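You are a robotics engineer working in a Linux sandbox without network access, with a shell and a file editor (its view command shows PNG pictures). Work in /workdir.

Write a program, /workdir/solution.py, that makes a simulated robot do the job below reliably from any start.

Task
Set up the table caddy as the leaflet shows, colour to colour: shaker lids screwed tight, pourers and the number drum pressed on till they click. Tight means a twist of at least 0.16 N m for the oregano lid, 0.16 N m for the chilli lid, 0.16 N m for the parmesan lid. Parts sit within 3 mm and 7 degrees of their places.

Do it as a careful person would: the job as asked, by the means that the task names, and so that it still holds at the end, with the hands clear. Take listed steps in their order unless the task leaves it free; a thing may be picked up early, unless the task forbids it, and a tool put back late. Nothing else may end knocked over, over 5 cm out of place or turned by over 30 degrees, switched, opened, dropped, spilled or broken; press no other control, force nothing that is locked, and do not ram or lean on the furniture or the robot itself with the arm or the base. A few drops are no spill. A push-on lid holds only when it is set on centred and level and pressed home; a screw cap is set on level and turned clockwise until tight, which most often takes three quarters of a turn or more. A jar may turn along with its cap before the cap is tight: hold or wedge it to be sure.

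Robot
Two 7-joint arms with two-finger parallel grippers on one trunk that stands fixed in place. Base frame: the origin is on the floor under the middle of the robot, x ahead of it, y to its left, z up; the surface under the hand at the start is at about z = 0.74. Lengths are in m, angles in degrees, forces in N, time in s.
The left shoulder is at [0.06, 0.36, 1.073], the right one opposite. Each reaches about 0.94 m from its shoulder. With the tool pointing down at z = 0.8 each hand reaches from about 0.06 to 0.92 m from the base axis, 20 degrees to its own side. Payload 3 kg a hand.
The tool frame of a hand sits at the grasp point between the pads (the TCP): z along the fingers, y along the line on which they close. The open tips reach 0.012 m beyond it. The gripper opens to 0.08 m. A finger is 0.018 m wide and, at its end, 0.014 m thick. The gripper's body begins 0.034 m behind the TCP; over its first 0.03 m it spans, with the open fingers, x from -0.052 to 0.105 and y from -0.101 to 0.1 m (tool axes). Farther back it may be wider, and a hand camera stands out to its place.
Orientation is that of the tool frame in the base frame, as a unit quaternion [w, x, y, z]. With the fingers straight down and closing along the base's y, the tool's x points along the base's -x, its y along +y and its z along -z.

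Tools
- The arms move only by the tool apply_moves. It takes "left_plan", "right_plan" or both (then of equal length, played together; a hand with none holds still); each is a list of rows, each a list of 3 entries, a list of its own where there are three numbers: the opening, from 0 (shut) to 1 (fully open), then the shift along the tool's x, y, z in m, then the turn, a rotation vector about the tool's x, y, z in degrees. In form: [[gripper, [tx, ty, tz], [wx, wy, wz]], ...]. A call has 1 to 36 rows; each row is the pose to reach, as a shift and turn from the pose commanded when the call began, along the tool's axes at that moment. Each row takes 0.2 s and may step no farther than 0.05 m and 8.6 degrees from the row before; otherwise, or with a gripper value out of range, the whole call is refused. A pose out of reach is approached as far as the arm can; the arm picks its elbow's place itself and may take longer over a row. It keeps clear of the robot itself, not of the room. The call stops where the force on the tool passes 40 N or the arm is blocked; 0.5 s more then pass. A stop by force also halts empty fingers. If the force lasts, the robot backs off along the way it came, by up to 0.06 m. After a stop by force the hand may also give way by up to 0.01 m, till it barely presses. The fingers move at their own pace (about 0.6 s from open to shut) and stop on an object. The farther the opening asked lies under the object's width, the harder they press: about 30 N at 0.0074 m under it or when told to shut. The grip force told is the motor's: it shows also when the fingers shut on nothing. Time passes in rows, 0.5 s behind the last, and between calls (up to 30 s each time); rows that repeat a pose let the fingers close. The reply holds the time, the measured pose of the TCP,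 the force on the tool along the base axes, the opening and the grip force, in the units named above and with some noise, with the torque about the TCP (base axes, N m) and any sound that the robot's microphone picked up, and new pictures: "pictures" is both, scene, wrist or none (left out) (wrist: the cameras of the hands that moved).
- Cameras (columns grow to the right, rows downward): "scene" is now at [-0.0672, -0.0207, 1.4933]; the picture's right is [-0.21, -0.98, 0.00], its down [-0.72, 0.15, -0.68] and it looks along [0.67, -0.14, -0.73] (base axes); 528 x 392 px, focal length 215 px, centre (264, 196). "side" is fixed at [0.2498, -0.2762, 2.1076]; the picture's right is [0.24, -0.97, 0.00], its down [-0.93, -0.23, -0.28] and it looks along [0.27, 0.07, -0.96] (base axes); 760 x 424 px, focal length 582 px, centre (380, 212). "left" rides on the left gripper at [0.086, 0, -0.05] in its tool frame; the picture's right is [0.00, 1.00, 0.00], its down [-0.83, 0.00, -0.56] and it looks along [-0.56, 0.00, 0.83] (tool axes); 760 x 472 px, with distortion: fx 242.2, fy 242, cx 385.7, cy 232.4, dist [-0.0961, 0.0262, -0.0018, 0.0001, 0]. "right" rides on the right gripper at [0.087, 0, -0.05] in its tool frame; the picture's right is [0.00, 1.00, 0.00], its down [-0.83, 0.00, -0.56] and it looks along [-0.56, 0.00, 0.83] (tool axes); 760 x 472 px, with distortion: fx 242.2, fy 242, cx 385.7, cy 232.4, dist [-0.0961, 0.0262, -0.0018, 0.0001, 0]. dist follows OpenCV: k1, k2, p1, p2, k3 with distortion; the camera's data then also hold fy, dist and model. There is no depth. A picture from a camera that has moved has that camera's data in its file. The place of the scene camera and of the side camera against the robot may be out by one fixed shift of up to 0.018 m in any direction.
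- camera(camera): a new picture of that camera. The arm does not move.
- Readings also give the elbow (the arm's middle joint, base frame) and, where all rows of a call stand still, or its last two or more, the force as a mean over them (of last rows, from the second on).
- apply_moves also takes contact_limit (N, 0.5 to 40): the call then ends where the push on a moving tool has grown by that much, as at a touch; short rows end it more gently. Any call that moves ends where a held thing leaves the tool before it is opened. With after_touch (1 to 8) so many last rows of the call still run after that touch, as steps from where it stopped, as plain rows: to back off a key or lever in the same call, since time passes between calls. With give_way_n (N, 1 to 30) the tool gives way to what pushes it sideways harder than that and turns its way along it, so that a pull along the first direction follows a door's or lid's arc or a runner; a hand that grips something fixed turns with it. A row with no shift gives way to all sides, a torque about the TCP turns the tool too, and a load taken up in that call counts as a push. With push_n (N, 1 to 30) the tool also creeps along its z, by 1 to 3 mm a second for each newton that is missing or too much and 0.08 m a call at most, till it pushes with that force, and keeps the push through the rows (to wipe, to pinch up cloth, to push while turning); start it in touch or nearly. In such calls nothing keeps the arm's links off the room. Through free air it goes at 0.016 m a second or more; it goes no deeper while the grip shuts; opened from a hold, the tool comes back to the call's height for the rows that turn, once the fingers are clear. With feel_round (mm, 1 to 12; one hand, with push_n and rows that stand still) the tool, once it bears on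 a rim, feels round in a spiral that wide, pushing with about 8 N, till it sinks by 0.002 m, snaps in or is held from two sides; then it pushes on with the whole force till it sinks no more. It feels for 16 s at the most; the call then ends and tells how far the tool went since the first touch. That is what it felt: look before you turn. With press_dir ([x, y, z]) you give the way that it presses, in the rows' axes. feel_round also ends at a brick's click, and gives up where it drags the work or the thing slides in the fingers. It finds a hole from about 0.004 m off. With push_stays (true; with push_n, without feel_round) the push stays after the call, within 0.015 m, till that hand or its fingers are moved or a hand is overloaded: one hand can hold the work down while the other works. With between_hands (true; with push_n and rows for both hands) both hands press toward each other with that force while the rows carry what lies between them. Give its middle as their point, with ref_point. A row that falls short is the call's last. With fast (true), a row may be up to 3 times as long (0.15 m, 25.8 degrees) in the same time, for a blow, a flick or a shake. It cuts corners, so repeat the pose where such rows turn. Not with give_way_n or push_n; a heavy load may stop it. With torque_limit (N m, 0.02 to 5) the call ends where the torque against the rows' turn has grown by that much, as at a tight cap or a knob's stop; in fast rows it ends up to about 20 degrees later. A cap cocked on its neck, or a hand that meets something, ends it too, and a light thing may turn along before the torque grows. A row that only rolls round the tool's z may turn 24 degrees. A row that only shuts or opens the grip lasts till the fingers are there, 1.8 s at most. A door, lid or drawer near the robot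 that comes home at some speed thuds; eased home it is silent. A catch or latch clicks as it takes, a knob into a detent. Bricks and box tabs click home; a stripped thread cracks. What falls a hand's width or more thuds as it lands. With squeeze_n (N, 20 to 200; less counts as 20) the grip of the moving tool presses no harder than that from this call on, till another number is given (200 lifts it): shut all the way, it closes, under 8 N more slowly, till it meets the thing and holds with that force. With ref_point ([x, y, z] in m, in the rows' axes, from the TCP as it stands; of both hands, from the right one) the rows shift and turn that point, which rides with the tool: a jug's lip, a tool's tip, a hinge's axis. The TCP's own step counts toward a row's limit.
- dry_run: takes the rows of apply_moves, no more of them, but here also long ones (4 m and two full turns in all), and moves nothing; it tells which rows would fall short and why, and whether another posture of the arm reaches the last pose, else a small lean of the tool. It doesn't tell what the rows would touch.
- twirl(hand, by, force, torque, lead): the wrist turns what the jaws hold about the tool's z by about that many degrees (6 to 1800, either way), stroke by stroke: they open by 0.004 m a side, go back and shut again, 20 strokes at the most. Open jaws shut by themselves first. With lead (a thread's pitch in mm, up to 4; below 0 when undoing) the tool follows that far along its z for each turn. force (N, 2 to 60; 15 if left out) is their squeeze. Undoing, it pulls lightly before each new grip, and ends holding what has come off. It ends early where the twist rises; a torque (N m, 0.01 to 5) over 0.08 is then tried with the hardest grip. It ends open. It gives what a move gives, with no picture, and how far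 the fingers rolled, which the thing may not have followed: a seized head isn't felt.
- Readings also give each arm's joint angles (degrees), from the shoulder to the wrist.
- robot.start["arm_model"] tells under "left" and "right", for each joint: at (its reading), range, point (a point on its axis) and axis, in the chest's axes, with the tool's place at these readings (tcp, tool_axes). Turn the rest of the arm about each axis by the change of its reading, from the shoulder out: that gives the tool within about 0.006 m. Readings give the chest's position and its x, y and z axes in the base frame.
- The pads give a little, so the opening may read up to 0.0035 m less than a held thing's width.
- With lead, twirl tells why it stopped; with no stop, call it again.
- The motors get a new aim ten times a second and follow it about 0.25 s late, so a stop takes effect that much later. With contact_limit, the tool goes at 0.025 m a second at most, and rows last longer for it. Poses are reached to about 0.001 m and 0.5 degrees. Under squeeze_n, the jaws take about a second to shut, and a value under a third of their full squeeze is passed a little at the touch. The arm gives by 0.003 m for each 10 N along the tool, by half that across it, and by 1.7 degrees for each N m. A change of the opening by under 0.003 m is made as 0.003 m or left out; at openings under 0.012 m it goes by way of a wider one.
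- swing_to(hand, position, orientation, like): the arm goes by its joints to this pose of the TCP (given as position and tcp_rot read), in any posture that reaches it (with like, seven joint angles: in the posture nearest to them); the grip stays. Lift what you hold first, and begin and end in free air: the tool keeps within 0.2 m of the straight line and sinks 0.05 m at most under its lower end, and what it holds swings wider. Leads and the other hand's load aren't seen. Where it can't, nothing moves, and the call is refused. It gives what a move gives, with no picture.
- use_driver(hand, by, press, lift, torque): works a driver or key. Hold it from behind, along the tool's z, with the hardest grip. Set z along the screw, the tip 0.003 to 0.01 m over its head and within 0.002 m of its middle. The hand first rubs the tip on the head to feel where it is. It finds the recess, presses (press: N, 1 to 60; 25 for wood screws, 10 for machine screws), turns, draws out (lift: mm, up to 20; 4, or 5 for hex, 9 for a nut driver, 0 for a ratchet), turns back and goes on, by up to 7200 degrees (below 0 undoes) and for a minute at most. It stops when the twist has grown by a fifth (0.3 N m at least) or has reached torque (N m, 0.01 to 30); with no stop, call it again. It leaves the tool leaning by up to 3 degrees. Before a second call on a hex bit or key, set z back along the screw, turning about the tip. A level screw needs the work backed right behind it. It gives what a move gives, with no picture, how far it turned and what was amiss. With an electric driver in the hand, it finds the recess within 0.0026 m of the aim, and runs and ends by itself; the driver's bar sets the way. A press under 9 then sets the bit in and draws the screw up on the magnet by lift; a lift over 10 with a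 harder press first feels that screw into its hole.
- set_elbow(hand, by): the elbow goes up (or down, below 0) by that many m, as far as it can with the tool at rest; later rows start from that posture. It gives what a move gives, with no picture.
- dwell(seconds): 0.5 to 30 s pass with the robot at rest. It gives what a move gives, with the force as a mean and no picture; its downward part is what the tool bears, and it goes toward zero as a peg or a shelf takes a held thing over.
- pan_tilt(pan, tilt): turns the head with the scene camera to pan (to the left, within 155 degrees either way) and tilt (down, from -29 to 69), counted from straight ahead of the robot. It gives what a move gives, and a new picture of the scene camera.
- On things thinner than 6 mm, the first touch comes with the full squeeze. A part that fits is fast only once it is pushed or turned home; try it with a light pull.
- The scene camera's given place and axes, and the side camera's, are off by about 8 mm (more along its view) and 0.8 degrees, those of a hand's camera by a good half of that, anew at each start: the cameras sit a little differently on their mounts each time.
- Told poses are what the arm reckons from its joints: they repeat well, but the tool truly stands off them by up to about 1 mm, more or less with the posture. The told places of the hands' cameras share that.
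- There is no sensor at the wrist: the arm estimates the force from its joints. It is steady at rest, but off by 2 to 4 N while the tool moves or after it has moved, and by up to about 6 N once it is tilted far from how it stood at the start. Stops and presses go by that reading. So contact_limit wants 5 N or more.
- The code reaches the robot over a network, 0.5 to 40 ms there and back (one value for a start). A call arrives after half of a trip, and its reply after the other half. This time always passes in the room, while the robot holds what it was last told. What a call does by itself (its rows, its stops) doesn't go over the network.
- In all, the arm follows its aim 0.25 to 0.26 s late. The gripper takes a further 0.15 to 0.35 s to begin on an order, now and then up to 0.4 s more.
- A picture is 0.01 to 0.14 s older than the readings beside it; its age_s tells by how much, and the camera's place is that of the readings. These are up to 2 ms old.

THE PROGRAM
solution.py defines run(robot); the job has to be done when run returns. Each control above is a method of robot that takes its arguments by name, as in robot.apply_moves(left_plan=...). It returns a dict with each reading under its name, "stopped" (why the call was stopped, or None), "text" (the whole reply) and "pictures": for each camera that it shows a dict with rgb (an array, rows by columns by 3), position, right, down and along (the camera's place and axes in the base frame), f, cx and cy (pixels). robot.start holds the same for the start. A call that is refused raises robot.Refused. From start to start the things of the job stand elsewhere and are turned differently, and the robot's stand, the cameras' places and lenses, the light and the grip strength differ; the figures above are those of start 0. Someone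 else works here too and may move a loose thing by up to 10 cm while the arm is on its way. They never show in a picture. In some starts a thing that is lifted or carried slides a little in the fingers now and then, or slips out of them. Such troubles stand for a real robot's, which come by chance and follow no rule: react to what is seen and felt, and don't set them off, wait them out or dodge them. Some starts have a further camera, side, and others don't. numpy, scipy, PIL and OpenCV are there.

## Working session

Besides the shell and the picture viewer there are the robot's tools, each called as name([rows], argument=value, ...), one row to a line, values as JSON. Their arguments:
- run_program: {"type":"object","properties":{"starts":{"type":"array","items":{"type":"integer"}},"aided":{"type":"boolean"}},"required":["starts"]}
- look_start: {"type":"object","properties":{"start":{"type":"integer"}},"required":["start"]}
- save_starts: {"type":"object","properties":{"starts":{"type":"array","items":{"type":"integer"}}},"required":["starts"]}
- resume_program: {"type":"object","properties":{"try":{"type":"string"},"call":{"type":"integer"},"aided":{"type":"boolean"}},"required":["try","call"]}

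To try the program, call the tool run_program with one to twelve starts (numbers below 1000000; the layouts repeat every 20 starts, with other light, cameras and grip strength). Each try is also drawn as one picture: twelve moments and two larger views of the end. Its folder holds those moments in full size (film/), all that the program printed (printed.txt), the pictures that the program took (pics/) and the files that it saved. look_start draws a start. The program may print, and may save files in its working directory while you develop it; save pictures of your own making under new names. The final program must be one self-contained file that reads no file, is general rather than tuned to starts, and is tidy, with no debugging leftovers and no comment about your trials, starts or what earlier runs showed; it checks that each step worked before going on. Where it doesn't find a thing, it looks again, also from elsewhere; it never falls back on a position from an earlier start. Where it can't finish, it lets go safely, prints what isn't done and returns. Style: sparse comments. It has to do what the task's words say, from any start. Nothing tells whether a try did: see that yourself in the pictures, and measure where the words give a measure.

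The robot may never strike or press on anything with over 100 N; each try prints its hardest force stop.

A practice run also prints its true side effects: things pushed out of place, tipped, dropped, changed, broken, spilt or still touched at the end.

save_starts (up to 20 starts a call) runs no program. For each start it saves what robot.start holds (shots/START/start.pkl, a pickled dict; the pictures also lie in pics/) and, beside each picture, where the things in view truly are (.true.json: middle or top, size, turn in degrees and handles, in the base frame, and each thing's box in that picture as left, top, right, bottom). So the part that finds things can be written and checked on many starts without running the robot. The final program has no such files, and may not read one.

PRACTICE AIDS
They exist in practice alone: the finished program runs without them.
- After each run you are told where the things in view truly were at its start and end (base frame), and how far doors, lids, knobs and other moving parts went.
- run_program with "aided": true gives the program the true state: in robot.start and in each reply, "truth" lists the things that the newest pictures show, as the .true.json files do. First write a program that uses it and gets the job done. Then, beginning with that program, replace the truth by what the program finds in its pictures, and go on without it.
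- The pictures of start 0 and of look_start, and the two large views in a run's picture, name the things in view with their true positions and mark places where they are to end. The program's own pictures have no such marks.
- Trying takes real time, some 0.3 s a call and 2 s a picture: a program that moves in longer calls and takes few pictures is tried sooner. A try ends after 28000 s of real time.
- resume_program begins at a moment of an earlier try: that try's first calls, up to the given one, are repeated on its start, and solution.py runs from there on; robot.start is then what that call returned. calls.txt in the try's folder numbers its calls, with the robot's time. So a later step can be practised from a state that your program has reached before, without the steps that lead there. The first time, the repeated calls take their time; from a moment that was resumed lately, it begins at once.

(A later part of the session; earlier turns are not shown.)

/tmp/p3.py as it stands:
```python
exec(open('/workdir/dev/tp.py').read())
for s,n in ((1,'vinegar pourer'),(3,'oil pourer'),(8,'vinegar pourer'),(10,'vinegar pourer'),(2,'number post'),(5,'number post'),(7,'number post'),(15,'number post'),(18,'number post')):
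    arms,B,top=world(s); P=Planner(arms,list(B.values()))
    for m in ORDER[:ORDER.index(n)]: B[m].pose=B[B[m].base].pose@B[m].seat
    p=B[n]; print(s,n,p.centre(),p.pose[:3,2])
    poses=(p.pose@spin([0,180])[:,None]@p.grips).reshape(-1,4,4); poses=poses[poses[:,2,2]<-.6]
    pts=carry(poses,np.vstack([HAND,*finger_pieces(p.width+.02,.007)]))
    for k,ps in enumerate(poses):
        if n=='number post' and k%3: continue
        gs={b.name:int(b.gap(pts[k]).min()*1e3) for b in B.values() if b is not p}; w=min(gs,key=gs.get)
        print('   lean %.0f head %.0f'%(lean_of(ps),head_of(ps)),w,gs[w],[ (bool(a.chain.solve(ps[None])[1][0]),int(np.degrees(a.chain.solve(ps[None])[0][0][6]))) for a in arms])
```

```bash
cd /workdir && cat src/p3.py
```

```text
# ---------------------------------------------------------------- arms

HOME = np.radians([20, -10, 0, 125, 0, 65, 20])
FULL_OPENING = 0.08
Station = namedtuple("Station", "pose joints")


class Trouble(Exception):
    """A step didn't work."""


def angle_about(axes, start, end):
    across = (np.cross(start, end) * axes).sum(-1)
    return np.arctan2(across, (start * end).sum(-1) - (start * axes).sum(-1) * (end * axes).sum(-1))


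def line(start, end, step=0.045, turn=8):
    """Rows that lead straight from one pose to another."""
    change = steps_of(inverse(start) @ end)
    count = int(max(1, np.ceil(max(np.linalg.norm(change[:3]) / step, np.linalg.norm(change[3:]) / turn))))
    rows = np.arange(1, count + 1)[:, None] / count * change
    return list(start @ frame(rows[:, :3], rows[:, 3:]))


class Chain:
    """The kinematics of one arm, for many postures at once; joint angles are in radians."""

    def __init__(self, start, side):
        model, chest = start["arm_model"][side], np.array(start["chest position"])
        self.zero, self.limits = np.radians(model["at"]), np.radians(model["range"])
        self.limits[3, 0] = np.radians(30)  # the elbow is straight here
        self.points, self.axes = model["point"] + chest, unit(np.array(model["axis"]))
        self.cross = np.array([np.cross(np.eye(3), axis) for axis in self.axes])
        self.tcp = frame(model["tcp"] + chest, Rotation.from_matrix(np.array(model["tool_axes"]).T).as_rotvec(degrees=True))

    def forward(self, joints):
        """The poses of the TCP, and a point on each joint's axis with its direction."""
        pose = np.tile(np.eye(4), (len(joints), 1, 1))
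        points, axes = [], []
        for point, axis, cross, angle in zip(self.points, self.axes, self.cross, (joints - self.zero).T[..., None, None]):
            points.append(pose[:, :3, :3] @ point + pose[:, :3, 3])
            axes.append(pose[:, :3, :3] @ axis)
            pose[:, :3, :3] = pose[:, :3, :3] @ (np.eye(3) + np.sin(angle) * cross + (1 - np.cos(angle)) * (cross @ cross))
            pose[:, :3, 3] = points[-1] - pose[:, :3, :3] @ point
        return pose @ self.tcp, np.stack(points, 1), np.stack(axes, 1)

    def links(self, joints):
        """Centres of balls that cover the arm from the shoulder to the flange."""
        pose, points, _ = self.forward(joints)
        stops = [points[:, 1], points[:, 3], points[:, 5], points[:, 6], pose[:, :3, 3] - 0.18 * pose[:, :3, 2]]
        return np.concatenate([np.linspace(a, b, count + 1, axis=1)[:, 1:]
                               for a, b, count in zip(stops, stops[1:], (4, 7, 2, 1))], 1)

    def guess(self, poses):
        joints = np.tile(HOME, (len(poses), 1))
        now, points, axes = self.forward(joints)
        wrist = poses[:, :3, 3] - 0.2 * poses[:, :3, 2]
        joints[:, 0] += angle_about(axes[:, 0], now[:, :3, 3] - points[:, 0], wrist - points[:, 0])
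        now, _, axes = self.forward(joints)
        middle = self.limits[6].mean()
        roll = joints[:, 6] + angle_about(axes[:, 6], now[:, :3, 1], poses[:, :3, 1])
        joints[:, 6] = middle + (roll - middle + np.pi) % (2 * np.pi) - np.pi
        return joints

    def solve(self, poses, joints=None, rounds=20):
        """The postures nearest to the given ones that reach the poses, and whether they do."""
        low, high = self.limits[:, 0] + 0.05, self.limits[:, 1] - 0.05
        joints = np.clip(self.guess(poses) if joints is None else joints, low, high)
        for _ in range(rounds):
            now, points, axes = self.forward(joints)
            twist = np.cross(now[:, :3, :3], poses[:, :3, :3], axis=1).sum(2)
            error = np.hstack([poses[:, :3, 3] - now[:, :3, 3], 0.15 * twist])
            if abs(error).max(initial=0) < 1e-4:
                break
            slopes = np.concatenate([np.cross(axes, now[:, None, :3, 3] - points), 0.3 * axes], 2)
            for _ in range(2):
                normal = np.swapaxes(slopes, 1, 2) @ slopes + 2e-4 * np.eye(6)
                change = (slopes @ np.linalg.solve(normal, error[..., None]))[..., 0]
                slopes = slopes * ~((joints <= low) & (change < 0) | (joints >= high) & (change > 0))[..., None]
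            joints = np.clip(joints + change / np.maximum(1, abs(change).max(1, keepdims=True) / 0.4), low, high)
        return joints, (abs(error).max(1) < 5e-4) & ((now[:, :3, :3] * poses[:, :3, :3]).sum((1, 2)) > 2)

    def strain(self, joints):
        """A cost that grows as joints near their limits."""
        margin = np.degrees(np.minimum(joints - self.limits[:, 0], self.limits[:, 1] - joints))
        return 2 * (ramp(margin, 30, 0) ** 2).sum(-1)


class Arm:
    """One arm, with the pose it was last sent to (aim) and the part it holds (load, at grasp in the tool frame)."""

    def __init__(self, robot, side):
        self.robot, self.side = robot, side
        self.sign = 1 if side == "left" else -1
        self.chain = Chain(robot.start, side)
        self.note(robot.start)
        self.aim, self.opening = self.pose, FULL_OPENING
        self.camera = Camera(robot.start["pictures"][side], self.pose)
        self.load = self.grasp = self.seen = None
        rest = frame((0.3, 0.48 * self.sign, 1.12)) @ tool(0, 0)
        self.rest = Station(rest, self.chain.solve(rest[None])[0][0])

    def note(self, reply):
        w, x, y, z = reply[self.side + "_tcp_rot"]
        self.pose = frame(reply[self.side + "_position"], Rotation.from_quat([x, y, z, w]).as_rotvec(degrees=True))
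        self.joints = np.radians(reply[self.side + "_joint angles"])
        self.width = reply[self.side + "_gripper_width"]
        self.force = np.array(reply.get(self.side + "_mean force", reply[self.side + "_contact_force"]))
        self.text, self.stopped = reply.get("text", ""), reply.get("stopped")

    def follow(self, poses, opening=None, **options):
        """Plays the poses as rows. Tells whether it got through them."""
        self.opening = self.opening if opening is None else min(opening, FULL_OPENING)
        for first in range(0, len(poses), 36):
            batch = poses[first:first + 36]
            steps = [steps_of(inverse(self.aim) @ pose).round(6).tolist() for pose in batch]
            rows = [[self.opening / FULL_OPENING, step[:3], step[3:]] for step in steps]
            self.note(self.robot.apply_moves(**{self.side + "_plan": rows}, **options))
            if self.stopped or "out of reach" in self.text:
                self.aim = self.pose
                return False
            self.aim = batch[-1]
        return True

    def move(self, pose, opening=None, step=0.045, hold=1, **options):
        """Moves straight to a pose in free air."""
        if not self.follow(line(self.aim, pose, step) + [pose] * hold, opening, **options):
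            raise Trouble(f"the {self.side} arm was held up: {self.stopped}")
        slack = steps_of(inverse(pose) @ self.pose)
        if hold and (np.linalg.norm(slack[:3]) > 0.0012 or np.linalg.norm(slack[3:]) > 0.4):
            self.aim = self.pose

    def set_fingers(self, opening):
        self.follow([self.aim], opening)

    def swing(self, station):
        x, y, z, w = Rotation.from_matrix(station.pose[:3, :3]).as_quat()
        try:
            self.note(self.robot.swing_to(hand=self.side, position=station.pose[:3, 3].tolist(), orientation=[w, x, y, z],
                                          like=np.degrees(station.joints).tolist()))
        except self.robot.Refused as refusal:
            raise Trouble(f"the {self.side} arm can't go there: {refusal}") from None
        self.aim = self.pose if self.stopped else station.pose
        if self.stopped:
            raise Trouble(f"the {self.side} arm was held up: {self.stopped}")

    def look(self):
        picture = self.robot.camera(camera=self.side)["pictures"][self.side]
        return View(self.camera, picture, self.pose[:3, 3], self.width)


# ---------------------------------------------------------------- planning

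Plan = namedtuple("Plan", "cost arm start end")
PICK_PLAY, RELEASE_PLAY, TIP_OPENING = 0.014, 0.005, 0.029
IN_THE_WAY, RELAY_COST = 25, 4


def hand_points(opening):
    return np.vstack([HAND, *finger_pieces(opening, 0.007)]).astype(np.float32)


class Planner:
    """Chooses grips, postures and routes that keep clear of the known bodies."""

    def __init__(self, arms, bodies):
        self.arms, self.bodies = arms, bodies

    def gaps(self, points, skip=(), far=0.03):
        """For each body that comes within far of them, its distance to each set of points."""
        points = points.astype(np.float32)
        low, high = points.min((0, 1)) - far, points.max((0, 1)) + far
        gaps = {}
        for body in self.bodies.values():
            if body.pose is not None and body not in skip:
                corners = carry(body.pose, body.corners)
                least, most = corners.min(0), corners.max(0)
                if (least < high).all() and (most > low).all():
                    near = points[..., 2] < most[2] + far
                    for k in (0, 1):
                        near &= abs(points[..., k] - (least[k] + most[k]) / 2) < (most[k] - least[k]) / 2 + far
                    gap = np.full(near.shape, far, np.float32)
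                    gap[near] = body.gap(points[near])
                    gaps[body] = gap.min(1)
        return gaps

    def least_gap(self, points, skip=(), far=0.03):
        return np.min([np.full(len(points), far), *self.gaps(points, skip, far).values()], 0)

    def crowding(self, poses, opening, part):
        """A cost that grows as the hand nears things other than the part; endless where it hits a fixed one."""
        points = carry(poses.astype(np.float32), hand_points(opening))
        hand, fingers = points[:, :len(HAND)], points[:, len(HAND):]
        base = self.bodies[part.base] if part and part.base != "table caddy" else None
        gaps, finger_gaps = self.gaps(hand, [part]), self.gaps(fingers, [part, base])
        headroom = hand[..., 2].min(1) - TABLE
        costs = np.where((headroom < 0.003) | (fingers[..., 2].min(1) < TABLE), np.inf, 4 * ramp(headroom, 0.012, 0) ** 3)
        for body in {**gaps, **finger_gaps}:
            gap = np.minimum(gaps.get(body, 1), 1.5 * finger_gaps.get(body, 1) + 0.002)
            loose = isinstance(body, Part) and not body.placed
            costs += np.where(gap > 0.002 + 0.002 * loose, 5 * ramp(gap, 0.02, 0) ** 3, IN_THE_WAY if loose else np.inf)
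        return costs

    def in_the_way(self, pose, opening, part):
        gaps = self.gaps(carry(pose[None], hand_points(opening)), [part])
        return [body for body, gap in gaps.items() if gap[0] < 0.001 and isinstance(body, Part) and not body.placed]

    def arm_gap(self, arm, joints):
        """The room that the arm's links leave to the things, the table's sides and the other arm at rest."""
        links = arm.chain.links(joints)
        other = next(one for one in self.arms if one is not arm)
        theirs = np.vstack([other.chain.links(other.rest.joints[None])[0], carry(other.rest.pose, HAND[::25])])
        apart = np.linalg.norm(links[:, :, None] - theirs, axis=-1).min((1, 2)) - 0.17
        return np.min([self.least_gap(links, [arm.load], 0.12) - 0.06, links[..., 2].min(1) - TABLE - 0.07,
                       0.72 - abs(links[..., 1]).max(1), apart], 0)

    def postures(self, arm, poses, costs):
        """Adds the cost of reaching each pose from above to its cost, and gives the postures."""
        costs, joints = costs.copy(), np.zeros((len(poses), 7))
        wrists = poses[:, :3, 3] - 0.2 * poses[:, :3, 2]
        open_ = np.isfinite(costs) & (np.linalg.norm(wrists - arm.chain.points[1], axis=1) < 0.83)
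        costs[~open_] = np.inf
        if open_.any():
            joints[open_], reached = arm.chain.solve(poses[open_])
            raised, lifted = arm.chain.solve(up(0.1) @ poses[open_], joints[open_], 8)
            gap = self.arm_gap(arm, joints[open_])
            effort = np.maximum(arm.chain.strain(joints[open_]), arm.chain.strain(raised)) + 3 * ramp(gap, 0.04, 0) ** 2
            costs[open_] += np.where(reached & lifted & (gap > 0), effort, np.inf)
        return costs, joints

    def holds(self, part, pose, play, grips=None):
        """All ways to have a hand on the part at this pose: for each arm, arrays by grip and by turn of the part."""
        turns = spin(np.arange(0, 360, 360 / (part.turns or 36)))
        poses = pose @ turns @ (part.grips if grips is None else grips)[:, None]
        flat = poses.reshape(-1, 4, 4)
        level = (abs(flat[:, 2, 1]) < 0.08) & (flat[:, 2, 2] < 0.1)
        costs = np.full(len(flat), np.inf)
        if level.any():
            costs[level] = self.crowding(flat[level], part.width + play, part)
        result = {}
        for arm in self.arms:
            cost, joints = self.postures(arm, flat, costs)
            result[arm] = cost.reshape(poses.shape[:2]), poses, joints.reshape(*poses.shape[:2], 7)
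        return result

    def pair(self, part, starts, ends):
        """The plans that take the part from one set of holds to another with one grip, best first."""
        plans = []
        for arm, (grip, grip_cost) in product(self.arms, enumerate(part.grip_costs)):
            (cost_a, poses_a, joints_a), (cost_b, poses_b, joints_b) = ([item[grip] for item in end[arm]] for end in (starts, ends))
            travel = np.linalg.norm(joints_a[:, None] - joints_b, axis=2) + 0.3 * np.linalg.norm(joints_a - arm.joints, axis=1)[:, None]
            total = grip_cost + cost_a[:, None] + cost_b + 0.3 * travel
            i, j = np.unravel_index(total.argmin(), total.shape)
            if np.isfinite(total[i, j]):
                plans.append(Plan(total[i, j], arm, Station(poses_a[i], joints_a[i]), Station(poses_b[j], joints_b[j])))
        return sorted(plans, key=lambda plan: plan.cost)

    def free_poses(self, part, table, lying, shun=None):
        """Resting poses at roomy spots of the table, the handiest first."""
        spots = plane(TABLE + 0.008, (0.55, 0), (0.22, 0.5))[::4, ::4].reshape(-1, 3)
        spots = spots[[inside(table, spot) > 0.03 + lying * part.height / 2 for spot in spots]]
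        room = self.least_gap(spots[:, None], [part], 0.13) - (part.height * 0.6 if lying else part.radius)
        costs = np.linalg.norm(spots - part.centre(), axis=1) + np.hypot(spots[:, 0] - 0.52, spots[:, 1] / 2) - 6 * room
        costs[room < 0.025] = np.inf
        if shun is not None:
            costs[np.linalg.norm(spots[:, :2] - shun[:2], axis=1) < 0.16] = np.inf
        for _ in range(4):
            spot = spots[costs.argmin()]
            if np.isfinite(costs.min()):
                for heading in np.arange(0, 360, 45) if lying or part.turns else [0]:
                    yield frame(spot * (1, 1, 0), (0, 0, heading)) @ part.stance(lying)
            costs[np.linalg.norm(spots - spot, axis=1) < 0.15] = np.inf

    def routable(self, part, plans):
        """The first plan along which the part can be reached and carried."""
        for plan in plans[:12]:
            if (self.route(plan.arm, Station(plan.arm.pose, plan.arm.joints), plan.start)
                    and self.route(plan.arm, plan.start, plan.end, part, inverse(plan.start.pose) @ part.pose)):
                return plan
        return None

    def transfer(self, part, goal, table, eager=False):
        """The next move of a part, and whether it ends at the goal or at a spot where it is to be gripped anew."""
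        starts, ends = self.holds(part, part.pose, PICK_PLAY), self.holds(part, goal, RELEASE_PLAY)
        direct = self.routable(part, self.pair(part, starts, ends))
        floor = sum(min(holds[arm][0].min() for arm in self.arms) for holds in (starts, ends)) + RELAY_COST
        if np.isfinite(floor) and (not direct or not eager and direct.cost > floor + 2):
            relays = []
            for lying in {part.lying, False}:
                for pose in self.free_poses(part, table, lying):
                    middles = self.holds(part, pose, PICK_PLAY)
                    first, second = self.pair(part, starts, middles), self.pair(part, middles, ends)
                    relays += [plan._replace(cost=plan.cost + second[0].cost + RELAY_COST) for plan in first[:2] if second]
            relay = self.routable(part, sorted(relays, key=lambda plan: plan.cost))
            if relay and (not direct or relay.cost < direct.cost):
                return relay, False
        if not direct:
            raise Trouble("no way to take it to its place")
        return direct, True

    def aside(self, part, table, shun):
        """A move that takes a part away from the spot to be shunned."""
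        starts = self.holds(part, part.pose, PICK_PLAY)
        plans = [plan for pose in self.free_poses(part, table, tilt_of(part.pose) > 45, shun)
                 for plan in self.pair(part, starts, self.holds(part, pose, PICK_PLAY))[:2]]
        plan = self.routable(part, sorted(plans, key=lambda plan: plan.cost))
        if not plan or plan.cost > IN_THE_WAY:
            raise Trouble(f"the {part.name} is in the way")
        return plan

    def stroke(self, lid):
        """The best clockwise stroke with both fingertips on top of the lid, as a plan, and its angle."""
        best = [(np.inf, None, 0)]
        headings = np.arange(0, -360, -5)
        for lean in (-40, -30, -20, -10, 0, 10, 20, 30, 38):
            poses = up(lid.height + tip_depth(lean)) @ frame(lid.pose[:3, 3]) @ tool(headings, lean)
            crowding = self.crowding(up(-0.004) @ poses, TIP_OPENING, lid)
            for arm in self.arms:
                costs, joints = self.postures(arm, poses, crowding)
                jumps = abs(np.roll(joints, -1, 0) - joints).max(1) > 0.35
                for first, count in product(np.flatnonzero(costs < IN_THE_WAY), range(2, 21)):
                    span = (first + np.arange(count + 1)) % len(headings)
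                    cost = costs[span].max() + 80 / count + 0.5 * np.linalg.norm(joints[first] - arm.joints)
                    if cost < best[0][0] and not jumps[span[:-1]].any():
                        ends = (Station(poses[k], joints[k]) for k in span[[0, -1]])
                        best[0] = cost, Plan(cost, arm, *ends), 5 * count
        if not best[0][1]:
            raise Trouble("no room to turn it")
        return best[0][1:]

    def passable(self, arm, start, end, load, grasp, slack):
        """Whether the swing from one posture to another keeps clear and keeps the load as upright as it is."""
        joints = np.linspace(start, end, 1 + int(np.ceil(abs(end - start).max() / 0.06)))
        poses = arm.chain.forward(joints)[0]
        path = poses[:, :3, 3]
        if np.linalg.norm(path - np.linspace(path[0], path[-1], len(path)), axis=1).max() > 0.17:
            return False
        if path[:, 2].min() < min(path[0, 2], path[-1, 2]) - 0.04:
            return False
        points = np.vstack([HAND[::3], *finger_pieces(max(arm.width, load.width if load else 0), 0.012)])
        if load:
            tilts = tilt_of(poses @ grasp)
            if tilts.max() > max(tilts[0], tilts[-1]) + 15:
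                return False
            points = np.vstack([points, carry(grasp, load.corners)])
        points = carry(poses, points)
        return min(self.least_gap(points, [load]).min(), points[..., 2].min() - TABLE) > slack and self.arm_gap(arm, joints).min() > 0

    def bridge(self, arm, start, end, load, grasp, slack, splits):
        """Stations for the swings from one station to another, or None."""
        if self.passable(arm, start.joints, end.joints, load, grasp, slack):
            return [end]
        if not splits:
            return None
        joints = (start.joints + end.joints)[None] / 2
        pose = arm.chain.forward(joints)[0][0]
        if load and max(tilt_of(start.pose @ grasp), tilt_of(end.pose @ grasp)) < 30:
            axis = (pose @ grasp)[:3, 2]
            pose[:3, :3] = Rotation.align_vectors([(0, 0, 1)], [axis])[0].as_matrix() @ pose[:3, :3]
        pose[:3, 3] = (start.pose[:3, 3] + end.pose[:3, 3]) / 2 + (-0.03, 0, 0.03)
        joints, reached = arm.chain.solve(pose[None], joints)
        middle = Station(pose, joints[0])
        first = reached[0] and self.bridge(arm, start, middle, load, grasp, slack, splits - 1)
        second = first and self.bridge(arm, middle, end, load, grasp, slack, splits - 1)
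        return second and first + second or None

    def route(self, arm, start, end, load=None, grasp=None, above=0.06):
        """A lift straight up from start, then the stations up to one at least so far above end; or None."""
        for slack, splits, level in product((0.02, 0.007), range(3), np.arange(0.86, 1.15, 0.035)):
            lifts = np.maximum(level - np.array([start.pose[2, 3], end.pose[2, 3]]), (0, above))
            poses = up(lifts) @ np.array([start.pose, end.pose])
            joints, reached = arm.chain.solve(poses, np.array([start.joints, end.joints]))
            if reached.all() and all(self.passable(arm, one, one, load, grasp, slack) for one in joints):
                stations = self.bridge(arm, *map(Station, poses, joints), load, grasp, slack, splits)
                if stations:
                    return lifts[0], stations
        return None
```

```bash
cd /workdir && cat src/p4.py
```

```text
# ---------------------------------------------------------------- the scene

LOAD_SIGMA = (0.004, 0.0006, 0.004, 0, 5, 0)


class Scene:
    """Where everything is, kept up to date from the wrist pictures."""

    def __init__(self):
        self.parts, self.caddy, self.leaflet = make_parts(), Caddy(), Leaflet()
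        self.bodies = {body.name: body for body in (self.caddy, self.leaflet, *self.parts.values())}
        self.table = None

    def others(self, body):
        return [other for other in self.bodies.values() if other is not body and other.pose is not None]

    def goal(self, part):
        return self.bodies[part.base].pose @ part.seat

    def mask(self, body, views):
        """Hides whatever may stand in front of the body."""
        foot = carry(body.pose, body.key.corners())[:, 2].min()
        for view in views:
            eye = view.pose[:3, 3]
            reach = np.linalg.norm(body.centre() - eye) + body.radius
            view.hide([other for other in self.others(body) if np.linalg.norm(other.centre() - eye) < reach
                       and carry(other.pose, other.corners)[:, 2].max() > foot + 0.004 and other.name != body.on])

    def measure(self, body, views, sigma, **options):
        self.mask(body, views)
        return align(body, body.pose, views, sigma, **options)

    def seek(self, body, views, **area):
        """The best resting pose of a body in the views, and its score."""
        return max((find(body, views, self.others(body), lying, self.table, **area) for lying in body.stances),
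                   key=lambda item: item[0])

    def confirm(self, body, views):
        """Checks a loose body's place, and finds it nearby if it has been moved. Tells whether it was seen."""
        self.mask(body, views)
        matcher = Matcher(body, views, body.stance(tilt_of(body.pose) > 45))
        score, pose = matcher.settle(body.pose)
        if score < 0.4:
            other_score, other_pose = self.seek(body, views, centre=body.centre()[:2], reach=(0.15, 0.15))
            if other_score > score + 0.1:
                score, pose = other_score, other_pose
        if score >= 0.33:
            body.pose = pose
        return score >= 0.33

    def confirm_neighbours(self, spot, views, skip):
        for part in self.parts.values():
            if part.pose is not None and not part.placed and part is not skip and np.linalg.norm((part.centre() - spot)[:2]) < 0.2:
                self.mask(part, views)
                if np.mean([view.lookup(carry(part.pose, part.key.corners()))[2] for view in views]) > 0.8:
                    self.confirm(part, views)

    def shift(self, body, pose):
        """Moves a body along with all that sits on it."""
        for part in self.parts.values():
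            if part.placed and part.base == body.name:
                self.shift(part, pose @ inverse(body.pose) @ part.pose)
        body.pose = pose

    def track_caddy(self, views, doubt=0.003):
        fit = self.measure(self.caddy, views, (doubt, doubt, 0.0007, 0, 0, 300 * doubt), reaches=(8, 4, 2))
        if fit.share < 0.45 and fit.traced > 60:
            for view in views:
                view.hide([other for other in self.others(self.caddy) if not other.placed])
            pose = Matcher(self.caddy, views, self.caddy.stance(False)).search(self.caddy.pose, (0.05, 12), 6, 200)
            before = self.caddy.pose
            self.shift(self.caddy, pose)
            other = self.measure(self.caddy, views, (0.01, 0.01, 0.0007, 0, 0, 4), reaches=(14, 8, 4, 2))
            self.shift(self.caddy, before)
            fit = other if other.share > max(0.5, fit.share + 0.2) else fit
        if fit.share >= 0.45:
            fit.pose[2, 3] = np.clip(fit.pose[2, 3], TABLE - 0.0015, TABLE + 0.0015)
            self.shift(self.caddy, fit.pose)

    def track_base(self, part, views):
        base = self.bodies[part.base]
        if base is not self.caddy:
            sigma = (0.0002, 0.0002, 0, 0.5, 0.5, 0) if base.kind == "post" else (0.0005, 0.0005, 0, 0, 0, 0)
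            fit = self.measure(base, views, sigma, reaches=(4, 2))
            if fit.share > 0.4:
                base.pose = fit.pose

    def load_in_view(self, arm, view, guess, reaches):
        """Where the view shows the held part, in the tool frame."""
        arm.load.pose = view.hand @ guess
        fit = self.measure(arm.load, [view], LOAD_SIGMA, pivot=view.hand, reaches=reaches)
        return fit._replace(pose=inverse(view.hand) @ fit.pose)

    def track_load(self, arm, view):
        """Follows a slide of the held part by comparing the view with the one from when it was gripped."""
        part = arm.load
        fit = self.load_in_view(arm, view, arm.seen.pose, (3, 2))
        if fit.share < 0.8 * arm.seen.share:
            wide = self.load_in_view(arm, view, arm.seen.pose, (16, 10, 6, 3, 2))
            fit = wide if wide.share > fit.share + 0.1 else fit
        grasp = fit.pose @ inverse(arm.seen.pose) @ arm.grasp
        moved = np.linalg.norm(carry(grasp, part.corners) - carry(arm.grasp, part.corners), axis=1).max()
        if moved > 0.0015 and fit.share > 0.6 * arm.seen.share:
            arm.grasp, arm.seen = grasp, fit
        part.pose = view.hand @ arm.grasp


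# ---------------------------------------------------------------- the job

ORDER = [*(fill + " cruet" for fill in LIQUIDS), *(fill + " pourer" for fill in LIQUIDS), "napkin bundle",
         "number post", "number drum", "chilli shaker", "parmesan shaker", "oregano shaker",
         "chilli lid", "parmesan lid", "oregano lid", "toothpick dispenser"]
THREAD_TURN, THREAD_SINK = 540, 0.0044


class Outdated(Trouble):
    """Things aren't where they were when the move was planned."""


def probes(pitch_):
    """Offsets on a hexagonal grid, the likeliest first; the cameras judge x less well than y."""
    grid = np.array([(i + j / 2, j * 0.866, 0) for i in range(-5, 6) for j in range(-3, 4)])
    return pitch_ * grid[np.argsort(np.hypot(grid[:, 0] + 0.01, 1.6 * grid[:, 1]))][:25]


class Job:
    def __init__(self, robot):
        self.arms = [Arm(robot, "right"), Arm(robot, "left")]
        self.scene = Scene()
        self.planner = Planner(self.arms, self.scene.bodies)
        self.done = set()

    # Getting about

    def travel(self, arm, end, above=0.06):
        """Takes the hand over the things to a pose straight above end."""
        if end is not arm.rest:
            for other in self.arms:
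                if other is not arm:
                    self.park(other)
        route = self.planner.route(arm, Station(arm.pose, arm.joints), end, arm.load, arm.grasp, above)
        if not route:
            raise Trouble("no clear route")
        lift, stations = route
        if lift > 0.003:
            arm.move(up(lift) @ arm.aim, hold=0)
        for station in stations:
            arm.swing(station)

    def park(self, arm):
        if np.linalg.norm(arm.pose[:3, 3] - arm.rest.pose[:3, 3]) > 0.04:
            self.travel(arm, arm.rest, 0)

    def look_from(self, arm, poses):
        """The view from the easiest of these poses, or None."""
        costs, joints = self.planner.postures(arm, poses, self.planner.crowding(poses, arm.opening, None))
        for k in np.argsort(costs + 0.2 * np.linalg.norm(joints - arm.joints, axis=1))[:3]:
            station = Station(poses[k], joints[k])
            if costs[k] < IN_THE_WAY and self.planner.route(arm, Station(arm.pose, arm.joints), station, above=0):
                self.travel(arm, station, 0)
                return arm.look()
        return None

    def look_at(self, arm, spot, headings, lean, distance):
        focus = carry(arm.camera.mount, np.array([[0, 0, distance]]))[0]
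        return self.look_from(arm, frame(spot) @ tool(headings, lean) @ frame(-focus))

    # Finding things

    def survey(self):
        """Finds the caddy, calibrates each wrist camera on it, and then finds the parts."""
        scene, caddy, views = self.scene, self.scene.caddy, []
        clutter = scene.bodies["clutter"] = Body("clutter", [Solid(0, 0.13, a=0.45, b=0.7)])
        clutter.pose = frame((0.7, 0, TABLE))
        self.arms[1].swing(self.arms[1].rest)
        for arm in self.arms:
            side = arm.sign
            wide = [self.look_from(arm, (frame(spot) @ tool(heading, lean))[None]) for spot, heading, lean in (
                ((0.4, 0.3 * side, 1.05), 0, 0), ((0.58, 0.08 * side, 1.08), 0, -10), ((0.66, 0.38 * side, 1.06), -60 * side, 0))]
            wide = [view for view in wide if view]
            for view in wide:
                view.hide([])
            arm.camera.balance_on_table(wide)
            views += wide
            scene.table = table_top(views)
            if caddy.pose is None:
                caddy.pose = find(caddy, views, [], False, scene.table)[1]
                if caddy.pose is None:
                    raise Trouble("the caddy can't be seen")
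            self.find_leaflet(views)
            close = [self.look_at(arm, caddy.centre(), np.array([0, -12, 12]) + heading * side, lean, distance)
                     for heading, lean, distance in ((-30, -15, 0.27), (-100, -10, 0.28), (40, 0, 0.29), (-30, 15, 0.34))]
            close = [view for view in close if view]
            for view in close:
                view.hide([])
            fit = align(caddy, caddy.pose, close, (0.01, 0.01, 0.001, 0, 0, 3), reaches=(14, 10, 6, 3, 2), mount=(0.006,) * 3 + (0.6,) * 3)
            caddy.pose = fit.pose
            caddy.pose[2, 3] = TABLE
            views += close
        self.find_leaflet(views)
        del scene.bodies["clutter"]
        scores = {}
        for part in [*scene.parts.values()] * 2:
            if scores.get(part, 0) < 0.5:
                scores[part], part.pose = scene.seek(part, views)
        for part in sorted(scores, key=scores.get, reverse=True):
            if scores[part] < 0.4:
                self.hunt(part)

    def find_leaflet(self, views):
        leaflet, caddy = self.scene.leaflet, self.scene.caddy
        for view in views:
            view.hide([caddy])
        behind = frame(caddy.pose[:3, 3] + (0.33, 0, 0), (0, 0, -90))
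        leaflet.pose = Matcher(leaflet, views, leaflet.stance(False)).search(behind, (0.1, 12), 7, 200)

    def hunt(self, part):
        """Looks for a part from one place after another, beginning where it was last thought to be."""
        spots = [(x, y, TABLE) for x in (0.42, 0.68) for y in (-0.42, -0.15, 0.1, 0.35)]
        if part.pose is not None:
            last = np.r_[part.centre()[:2], TABLE]
            spots = [last] + sorted(spots, key=lambda spot: np.linalg.norm(spot - last))
        part.pose, views, best = None, [], (0.3, None)
        for spot in spots:
            for arm in sorted(self.arms, key=lambda arm: -arm.sign * spot[1]):
                view = self.look_at(arm, spot, np.arange(-90, 91, 30), 0, 0.32)
                if view:
                    views = views[-2:] + [view]
                    best = max(best, self.scene.seek(part, views), key=lambda item: item[0])
                    break
            if best[0] > 0.45:
                break
        part.pose = best[1]

    # Handling

    def pick(self, part, plan):
        arm, scene = plan.arm, self.scene
        planned, grip = part.pose, inverse(part.pose) @ plan.start.pose
        lying = tilt_of(planned) > 45
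        turning = 2 * (lying or part.turns > 0)
        opening = part.width + PICK_PLAY
        clear = carry(planned, part.key.corners() if lying else part.corners)[:, 2].max() + 0.02 - plan.start.pose[2, 3]
        self.travel(arm, plan.start, clear + 0.05)
        views = []
        for height in (None, clear):
            if height:
                arm.set_fingers(opening)
                arm.move(up(height) @ part.pose @ grip)
            views.append(arm.look())
            if not scene.confirm(part, views[-1:]):
                self.hunt(part)
                raise Outdated()
            scene.confirm_neighbours(part.centre(), views[-1:], part)
            if (np.linalg.norm(carry(part.pose, part.corners) - carry(planned, part.corners), axis=1).max() > 0.03
                    or self.planner.in_the_way(part.pose @ grip, opening, part)):
                raise Outdated()
        fit = scene.measure(part, views, (0.002, 0.002, 0.0005, 0, 0, turning), pivot=frame(part.centre()), reaches=(4, 2))
        part.pose = fit.pose if fit.share > 0.35 else part.pose
        target = part.pose @ grip
        target[2, 3] = plan.start.pose[2, 3]
        if np.linalg.norm((target - arm.aim)[:2, 3]) > 0.003:
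            arm.move(up(clear) @ target, hold=0)
        arm.move(target, step=0.005, contact_limit=12)
        arm.set_fingers(0)
        arm.move(arm.aim)
        if abs(arm.width - part.width) > 0.005:
            arm.set_fingers(opening)
            raise Trouble("the fingers didn't close on it")
        self.take_over(arm, part, grip)

    def take_over(self, arm, part, grip):
        """Works out how the part sits between the fingers that have just closed on it."""
        view = arm.look()
        held = inverse(view.hand) @ part.pose
        held[:3, :] = Rotation.align_vectors([(0, 1, 0)], [held[:3, :3] @ grip[:3, 1]])[0].as_matrix() @ held[:3, :]
        held[1, 3] -= (held @ grip)[1, 3]
        part.pose = view.hand @ held
        fit = self.scene.measure(part, [view], (0.0005, 0.0005, 0.0003, 0, 0, 0), reaches=(4, 2))
        arm.load, arm.grasp = part, inverse(view.hand) @ fit.pose
        arm.seen = self.scene.load_in_view(arm, view, arm.grasp, (3, 2))
        arm.seen = self.scene.load_in_view(arm, view, arm.seen.pose, (3, 2))

    def check_load(self, arm):
        """Makes sure that the part is still held, and gives the view that shows how."""
        if arm.width < arm.load.width - 0.008:
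            raise Trouble("it slipped out of the fingers")
        view = arm.look()
        self.scene.track_load(arm, view)
        return view

    def hand_for(self, arm, pose, near):
        """The hand's pose that brings the held part to pose, turned about its axis to come closest to near."""
        wish = inverse(pose) @ near @ arm.grasp
        angle = np.degrees(np.arctan2(wish[1, 0] - wish[0, 1], wish[0, 0] + wish[1, 1]))
        if arm.load.turns:
            angle = round(angle * arm.load.turns / 360) * 360 / arm.load.turns
        return pose @ spin(angle) @ inverse(arm.grasp)

    def lower(self, arm, target, step=0.003):
        """Goes down to just under target till it touches. Gives the height at which the hand then is over target."""
        goal = up(-0.003) @ target
        arm.follow(line(arm.aim, goal, step) + [goal], contact_limit=7)
        height = arm.pose[2, 3] - target[2, 3]
        arm.aim = up(height) @ target
        return height

    def release(self, arm, play, rise):
        part = arm.load
        part.pose = arm.pose @ arm.grasp
        arm.load = arm.grasp = None
        arm.set_fingers(part.width + play)
        top = carry(part.pose, part.corners)[:, 2].max()
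        arm.move(up(max(0, top - arm.pose[2, 3]) + rise) @ arm.aim)

    def set_down(self, plan, pose):
        """Puts the held part on the table."""
        arm, part = plan.arm, plan.arm.load
        self.travel(arm, plan.end)
        self.check_load(arm)
        target = self.hand_for(arm, pose, plan.end.pose)
        arm.move(up(0.012) @ target, hold=0)
        self.lower(arm, target)
        self.release(arm, PICK_PLAY, 0.03)
        part.pose = pose

    def seat(self, plan):
        """Puts the held part into or onto its base, trying neighbouring spots where it lands on the rim."""
        arm, part, scene = plan.arm, plan.arm.load, self.scene
        self.travel(arm, plan.end, part.entry + 0.05)
        views = [self.check_load(arm)]
        scene.track_caddy(views)
        arm.move(up(part.entry + 0.012) @ self.hand_for(arm, scene.goal(part), plan.end.pose))
        part.on = part.base
        for offset in probes(0.0006 if part.kind == "post" else 0.001):
            views.append(self.check_load(arm))
            scene.track_caddy(views, 0.001)
            scene.track_base(part, views)
            views = []
            target = self.hand_for(arm, scene.goal(part), plan.end.pose)
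            across = target[:3, 1] * (1, 1, 0)
            target = frame(offset[0] * np.cross((0, 0, 1), across) + offset[1] * across) @ target
            arm.move(up(part.entry + 0.004) @ target, hold=0)
            height = self.lower(arm, target)
            if part.kind in ("pourer", "drum"):
                if height < part.entry - 0.003 and self.press(arm):
                    break
            elif height < 0.45 * part.entry:
                break
            arm.move(up(part.entry + 0.01) @ target)
        else:
            raise Trouble("it won't go in")
        self.release(arm, RELEASE_PLAY, 0.02)
        part.pose, part.placed = scene.goal(part), True
        scene.caddy.empty.discard(part.name)

    def press(self, arm):
        """Pushes the held part straight down. Tells whether it clicked."""
        start = arm.aim
        for _ in range(2):
            if "click" in arm.text:
                return True
            arm.follow([start] * 8, push_n=26, press_dir=(-start[2, :3]).tolist())
            arm.aim = up(arm.pose[2, 3] - start[2, 3]) @ start
        return "click" in arm.text

    def screw(self, lid):
        """Turns the lid with the fingertips on its top; their push keeps the shaker from turning along."""
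        plan, angle = self.planner.stroke(lid)
        arm = plan.arm
        offset = inverse(frame(lid.pose[:3, 3])) @ plan.start.pose
        self.travel(arm, plan.start, 0.05)
        arm.set_fingers(TIP_OPENING)
        view = arm.look()
        self.scene.track_caddy([view])
        fit = self.scene.measure(lid, [view], (0.001, 0.001, 0, 0, 0, 0), reaches=(4, 2))
        lid.pose = fit.pose
        axis = frame(lid.pose[:3, 3])
        start, heights = axis @ offset, []
        arm.move(up(0.003) @ start)
        for _ in range(int(np.ceil((THREAD_TURN + 200) / angle))):
            turns = [axis @ spin(-part) @ offset for part in np.linspace(0, angle, 1 + int(np.ceil(angle / 8)))]
            base = arm.aim[2, 3] - start[2, 3]
            rows = [up(base) @ pose for pose in turns[:1] * 3 + turns + turns[-1:]]
            arm.follow(rows, push_n=30, press_dir=(-start[2, :3]).tolist())
            heights.append(arm.pose[2, 3])
            arm.aim = up(arm.pose[2, 3] - start[2, 3]) @ turns[-1]
            arm.move(up(0.016) @ arm.aim, step=0.008)
            back = [up(arm.aim[2, 3] - start[2, 3]) @ pose for pose in turns[::-1][::3] + turns[:1]]
            arm.follow(back + [up(heights[-1] + 0.003 - start[2, 3]) @ start], fast=True)
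        arm.move(up(0.03) @ start)
        lid.pose = up(-THREAD_SINK) @ lid.pose

    def install(self, part):
        scene, eager = self.scene, False
        for _ in range(8):
            try:
                if part.pose is None:
                    self.hunt(part)
                if part.pose is None:
                    raise Trouble("it can't be found")
                plan, final = self.planner.transfer(part, scene.goal(part), scene.table, eager)
                blockers = self.planner.in_the_way(plan.start.pose, part.width + PICK_PLAY, part)
                blockers += self.planner.in_the_way(plan.end.pose, part.width + RELEASE_PLAY, part)
                moved = blockers[0] if blockers else part
                if blockers:
                    plan = self.planner.aside(moved, scene.table, plan.start.pose[:3, 3])
                rest = plan.end.pose @ inverse(plan.start.pose) @ moved.pose
                self.pick(moved, plan)
                if blockers or not final:
                    self.set_down(plan, rest)
                    eager |= not blockers
                    continue
                self.seat(plan)
                if part.kind == "lid":
                    self.screw(part)
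                self.done.add(part.name)
                return
            except Outdated:
                continue
            except Trouble as trouble:
                print(f"{part.name}: {trouble}")
                self.recover()
                if part.placed:
                    return

    def recover(self):
        for arm in self.arms:
            part = arm.load
            if part:
                part.on = None
                if arm.width < part.width - 0.008:
                    part.pose = arm.pose @ arm.grasp
                    arm.load = arm.grasp = None
                    self.hunt(part)
                else:
                    raise Trouble("stuck")

    def run(self):
        self.survey()
        for name in ORDER:
            part = self.scene.parts[name]
            if part.base == self.scene.caddy.name or part.base in self.done:
                self.install(part)
        for arm in self.arms:
            self.park(arm)


def run(robot):
    job = Job(robot)
    try:
        job.run()
    except Trouble as trouble:
        print(f"Stopped: {trouble}")
    missing = [name for name in ORDER if name not in job.done]
    print("Not done: " + ", ".join(missing) if missing else "The caddy is set up.")
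```

```bash
cd /workdir && cat dev/harness.py dev/build.py dev/mock.py
```

```text
# ================= dev harness =================
import pickle, time, traceback, os
np.set_printoptions(precision=1, suppress=True, linewidth=220)
H = dict(log=[], looks=[], truth={}, n=0, t=0, job=None, phase='')


def say(*a):
    print(f"[{H['n']} {H['t']:.0f}s]", *a, flush=True)


class Rec:
    def __init__(s, robot):
        s.__dict__.update(robot=robot, start=robot.start, Refused=robot.Refused)
        for t in robot.start.get('truth', []): H['truth'][t['name']] = t

    def __getattr__(s, n):
        if n.startswith('__'): raise AttributeError(n)
        def f(**kw):
            H['n'] += 1
            try: r = getattr(s.robot, n)(**kw)
            except s.Refused as e:
                say('REFUSED', n, e); H['n'] -= 1; raise
            H['t'] = r.get('time_s', H['t'])
            for t in r.get('truth', []): H['truth'][t['name']] = dict(t, n=H['n'])
            H['log'].append((H['n'], n, kw, {k: v for k, v in r.items() if k != 'pictures'}))
            if n != 'camera':
                extra = [l for l in r['text'].split('\n') if not l.startswith(('left_', 'right_', 'chest', 'head', 'time_s', 'left joints', 'right joints', 'pictures')) and 'changed by as much' not in l]
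                if extra: say('   >', n, ' | '.join(extra)[:260])
            return r
        return f


def terr(body, pose=None):
    t = H['truth'].get(body.name)
    pose = body.pose if pose is None else pose
    if not t or pose is None: return '?'
    d = (carry(pose, np.array([[0, 0, body.height / 2]]))[0] - t['centre']) * 1e3
    return f"{d} tilt {tilt_of(pose):.1f}/{t['tilt']}" + ('' if H['n'] - t.get('n', 0) < 2 else ' (old)')


def wrap(cls, name, before=None, after=None):
    old = getattr(cls, name)
    def new(self, *a, **k):
        if before: before(self, *a, **k)
        r = old(self, *a, **k)
        if after: after(self, r, *a, **k)
        return r
    setattr(cls, name, new)


def snap(arm, view):
    sc = H['job'].scene
    H['looks'].append(dict(n=H['n'], side=arm.side, hand=view.hand.copy(), opening=view.opening, mount=arm.camera.mount.copy(), phase=H['phase'],
        balance=arm.camera.balance, poses={k: None if b.pose is None else b.pose.copy() for k, b in sc.bodies.items()}, load=arm.load and arm.load.name, grasp=arm.grasp,
        placed=[k for k, b in sc.bodies.items() if b.placed], truth=dict(H['truth']), table=sc.table))


def phase(label):
    def f(self, *a, **k): H['phase'] = label
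    return f


def lean_of(p): return np.degrees(np.arctan2(-p[2, 0], -p[2, 2]))
def head_of(p): return np.degrees(np.arctan2(-p[0, 1], p[1, 1]))


def checkpoint(job, part):
    say('=====', part.name)
    keep = [(a.robot, a.camera.palette) for a in job.arms]
    for a in job.arms: a.robot = a.camera.palette = None
    try:
        import io
        class P(pickle.Pickler):
            def persistent_id(s, o): return o.__name__ if isinstance(o, type) and globals().get(o.__name__) is o and o.__module__ == Job.__module__ else None
        with open(f"state_{H['n']}.pkl", 'wb') as f: P(f).dump(job)
    except Exception as e: say('no checkpoint', e)
    for a, k in zip(job.arms, keep): a.robot, a.camera.palette = k


def restore(path, robot):
    class U(pickle.Unpickler):
        def persistent_load(s, n): return globals()[n]
    job = U(open(path, 'rb')).load()
    cube = np.stack(np.meshgrid(*[np.arange(64) * 4 + 1.5] * 3, indexing="ij"), -1).reshape(-1, 3)
    for a in job.arms:
        a.robot = robot; a.camera.palette = (255 * classify(cube, a.camera.balance)).astype(np.uint8)
    fresh = make_parts()
    for k, p in job.scene.parts.items():
        keep = {x: getattr(p, x) for x in ('pose', 'placed', 'on') if hasattr(p, x)}
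        p.__dict__.update(fresh[k].__dict__); p.__dict__.update(keep)
    return job


def after_lower(job, h, arm, target, *a, **k):
    p = arm.load; T = H['truth']; s = ''
    if p and p.name in T and p.base in T:
        b = T[p.base]; g = carry(frame(b['centre'], (0, 0, b['yaw'])), p.seat[None, :3, 3])[0]
        d = (np.array(T[p.name]['centre']) - g) * 1e3; y = target[:3, 1]
        s = f"true off x {d @ np.cross((0, 0, 1), y):.1f} y {d @ y:.1f} z {T[p.name]['centre'][2]} tilt {T[p.name]['tilt']}"
    say(f'  lower h={h * 1e3:.1f}', 'stop' if arm.stopped else 'free', 'dev', (arm.pose - target)[:2, 3] * 1e3, 'F', arm.force, s)


def instrument():
    wrap(Arm, 'look', after=lambda arm, v: snap(arm, v))
    wrap(Job, 'install', before=checkpoint)
    wrap(Job, 'survey', after=lambda j, r: say('survey', '; '.join(f"{''.join(w[:2] for w in k.split())} {terr(b).split(' tilt')[0]}" for k, b in j.scene.bodies.items())))
    wrap(Job, 'hunt', before=lambda j, p: (say('HUNT', p.name), phase('hunt')(j)), after=lambda j, r, p: say(' hunted', terr(p)))
    wrap(Job, 'pick', before=lambda j, p, pl: (phase('pick ' + p.name)(j), say(f' pick {p.name} {pl.arm.side} cost {pl.cost:.1f} lean {lean_of(pl.start.pose):.0f}>{lean_of(pl.end.pose):.0f} head {head_of(pl.start.pose):.0f}>{head_of(pl.end.pose):.0f}')))
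    wrap(Job, 'take_over', before=lambda j, a, p, g: (phase('closed ' + p.name)(j), say(f'  closed w={a.width}', terr(p))), after=lambda j, r, a, p, g: say('  grasp', terr(p, a.pose @ a.grasp), f'seen {a.seen.share:.2f}/{a.seen.traced}', steps_of(a.seen.pose @ inverse(a.grasp)) * ([1e3] * 3 + [1] * 3)))
    wrap(Job, 'seat', before=lambda j, pl: phase('seat ' + pl.arm.load.name)(j))
    wrap(Job, 'set_down', before=lambda j, pl, *a: (phase('down ' + pl.arm.load.name)(j), say('  set down')))
    wrap(Job, 'screw', before=lambda j, p: phase('screw ' + p.name)(j), after=lambda j, r, p: say('  screwed', H['truth'].get(p.name, {}).get('centre')))
    wrap(Scene, 'load_in_view', after=lambda s, f, a, v, g, r: a.seen is not None and H['phase'][:6] != 'closed' and say(f'   load {f.share:.2f}/{f.traced}', steps_of(f.pose @ inverse(a.seen.pose)) * ([1e3] * 3 + [1] * 3), terr(a.load, v.hand @ a.grasp)))
    wrap(Scene, 'measure', after=lambda s, f, b, v, *a, **k: H['phase'][:4] in ('seat', 'scre') and all(b is not x.load for x in H['job'].arms) and say(f'   {b.kind} {f.share:.2f}/{f.traced} moved', (f.pose - b.pose)[:3, 3] * 1e3, terr(b, f.pose)))
    wrap(Job, 'lower', after=after_lower)
    wrap(Job, 'press', after=lambda j, r, a, *x: say('  press', r, a.force, H['truth'].get(a.load.name, {}).get('centre'), 'est', terr(a.load, a.pose @ a.grasp)))
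    wrap(Arm, 'follow', after=lambda a, r, *x, **k: 'push_n' in k and H['phase'][:4] == 'scre' and say('   stroke z', a.pose[2, 3], a.force, [(t['centre'], t['yaw']) for t in (H['truth'].get(H['phase'][6:]), H['truth'].get(H['phase'][6:-3] + 'shaker')) if t]))
    wrap(Job, 'release', after=lambda j, r, a, *x: say('  released'))
    old = Job.__init__
    def init(self, robot):
        old(self, robot); H['job'] = self
        if RESUME:
            self.__dict__.update(restore(RESUME, robot).__dict__)
            self.survey = lambda: None
            install = self.install
            self.install = lambda p: None if p.name in self.done else install(p)
    Job.__init__ = init


real_run = run


def run(robot):
    instrument(); t0 = time.process_time()
    if RESUME: H['n'] = int(RESUME.split('_')[-1][:-4])
    try: real_run(Rec(robot))
    except Exception: traceback.print_exc(file=__import__('sys').stdout)
    finally:
        say('cpu', round(time.process_time() - t0))
        pickle.dump(dict(log=H['log'], looks=H['looks']), open('log.pkl', 'wb'))
import sys
src=''.join(open(f'/workdir/src/p{i}.py').read() for i in (1,2,3,4))
if len(sys.argv)>1 and sys.argv[1]=='final': open('/workdir/solution.py','w').write(src)
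else:
    resume=sys.argv[2] if len(sys.argv)>2 and sys.argv[2]!='-' else None
    extra=sys.argv[3] if len(sys.argv)>3 else ''
    open('/workdir/solution.py','w').write(src+open('/workdir/dev/harness.py').read()+f'\nRESUME = {resume!r}\n'+extra+'\n')
exec(open('/workdir/dev/tp.py').read()); exec(open('/workdir/src/p4.py').read())
class Mock:
    class Refused(Exception): pass
    def __init__(s,st):
        s.start=st; s.t=0; s.calls=0; s.pics=0; s.a={h:Arm(Fake(st),h) for h in('left','right')}; s.worst=(1,None); s.job=None
    def reply(s,stop=None,text=''):
        s.calls+=1; r={'stopped':stop,'text':text,'time_s':s.t}
        for h,a in s.a.items():
            x,y,z,w=Rotation.from_matrix(a.pose[:3,:3]).as_quat()
            r.update({h+'_position':a.pose[:3,3].tolist(),h+'_tcp_rot':[w,x,y,z],h+'_joint angles':np.degrees(a.joints),h+'_gripper_width':a.width,h+'_contact_force':[0,0,0]})
        return r
    def apply_moves(s,left_plan=None,right_plan=None,**o):
        h='left' if left_plan else 'right'; a=s.a[h]; rows=left_plan or right_plan; p0=a.pose; prev=np.eye(4); assert len(rows)<=36; k=3 if o.get('fast') else 1; text='click' if 'push_n' in o else ''
        me=next(x for x in s.job.arms if x.side==h)
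        for g,t,w in rows:
            assert 0<=g<=1
            f=frame(t,w); d=steps_of(inverse(prev)@f); assert np.linalg.norm(d[:3])<=.05*k and np.linalg.norm(d[3:])<=8.6*k,d; prev=f
            a.pose=p0@f; q,ok=a.chain.solve(a.pose[None],a.joints[None]); a.joints=q[0]; s.t+=max(.2,np.linalg.norm(d[:3])/.025*('contact_limit' in o))
            if not ok[0]: print('  unreachable row',s.cur.name,np.degrees(q[0]).round())
            w=max(g*.08,s.cur.width if g==0 else 0)
            if abs(w-a.width)>.001: s.t+=.8
            a.width=w
            if s.cur:
                gap=s.job.planner.gaps(carry(a.pose[None],hand_points(a.width)),[s.cur,me.load])
                for b,v in gap.items():
                    if v[0]<s.worst[0] and b.name!=s.cur.base: s.worst=(float(v[0].round(4)),s.cur.name,b.name)
        s.t+=.5
        return s.reply(text=text)
    def swing_to(s,hand,position,orientation,like):
        a=s.a[hand]; w,x,y,z=orientation; a.pose=frame(position,Rotation.from_quat([x,y,z,w]).as_rotvec(degrees=True)); a.joints=np.radians(like); s.t+=2; return s.reply()
    def camera(s,camera): s.pics+=1; return {'pictures':s.start['pictures']}
def align(body,pose,views,sigma,**k): return Fit(pose.copy(),100,1,None)
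class View:
    def __init__(s,camera,picture,position,opening): s.hand=M.a['left' if picture is M.start['pictures']['left'] else 'right'].pose.copy(); s.pose=s.hand@camera.mount
Scene.mask=lambda *a: None; Scene.confirm=lambda *a: True; Scene.confirm_neighbours=lambda *a: None
def survey(j):
    arms,B,top=world(S); j.scene.table=top
    for k,b in j.scene.bodies.items(): b.pose=B[k].pose
    j.arms[1].swing(j.arms[1].rest)
Job.survey=survey
old=Job.pick
def pick(j,p,pl): M.cur=p; M.picks+=1; old(j,p,pl)
Job.pick=pick
if __name__=='__main__':
  for S in map(int,sys.argv[1:]):
    M=Mock(pickle.load(open(f'/workdir/shots/{S}/start.pkl','rb'))); M.cur=None; M.picks=0; t0=time.time()
    j=M.job=Job(M); j.run(); print(S,'missing',[n for n in ORDER if n not in j.done],f'{M.t:.0f}s calls {M.calls} pics {M.pics} picks {M.picks} worst',M.worst,f'cpu {time.time()-t0:.0f}',flush=True)
```

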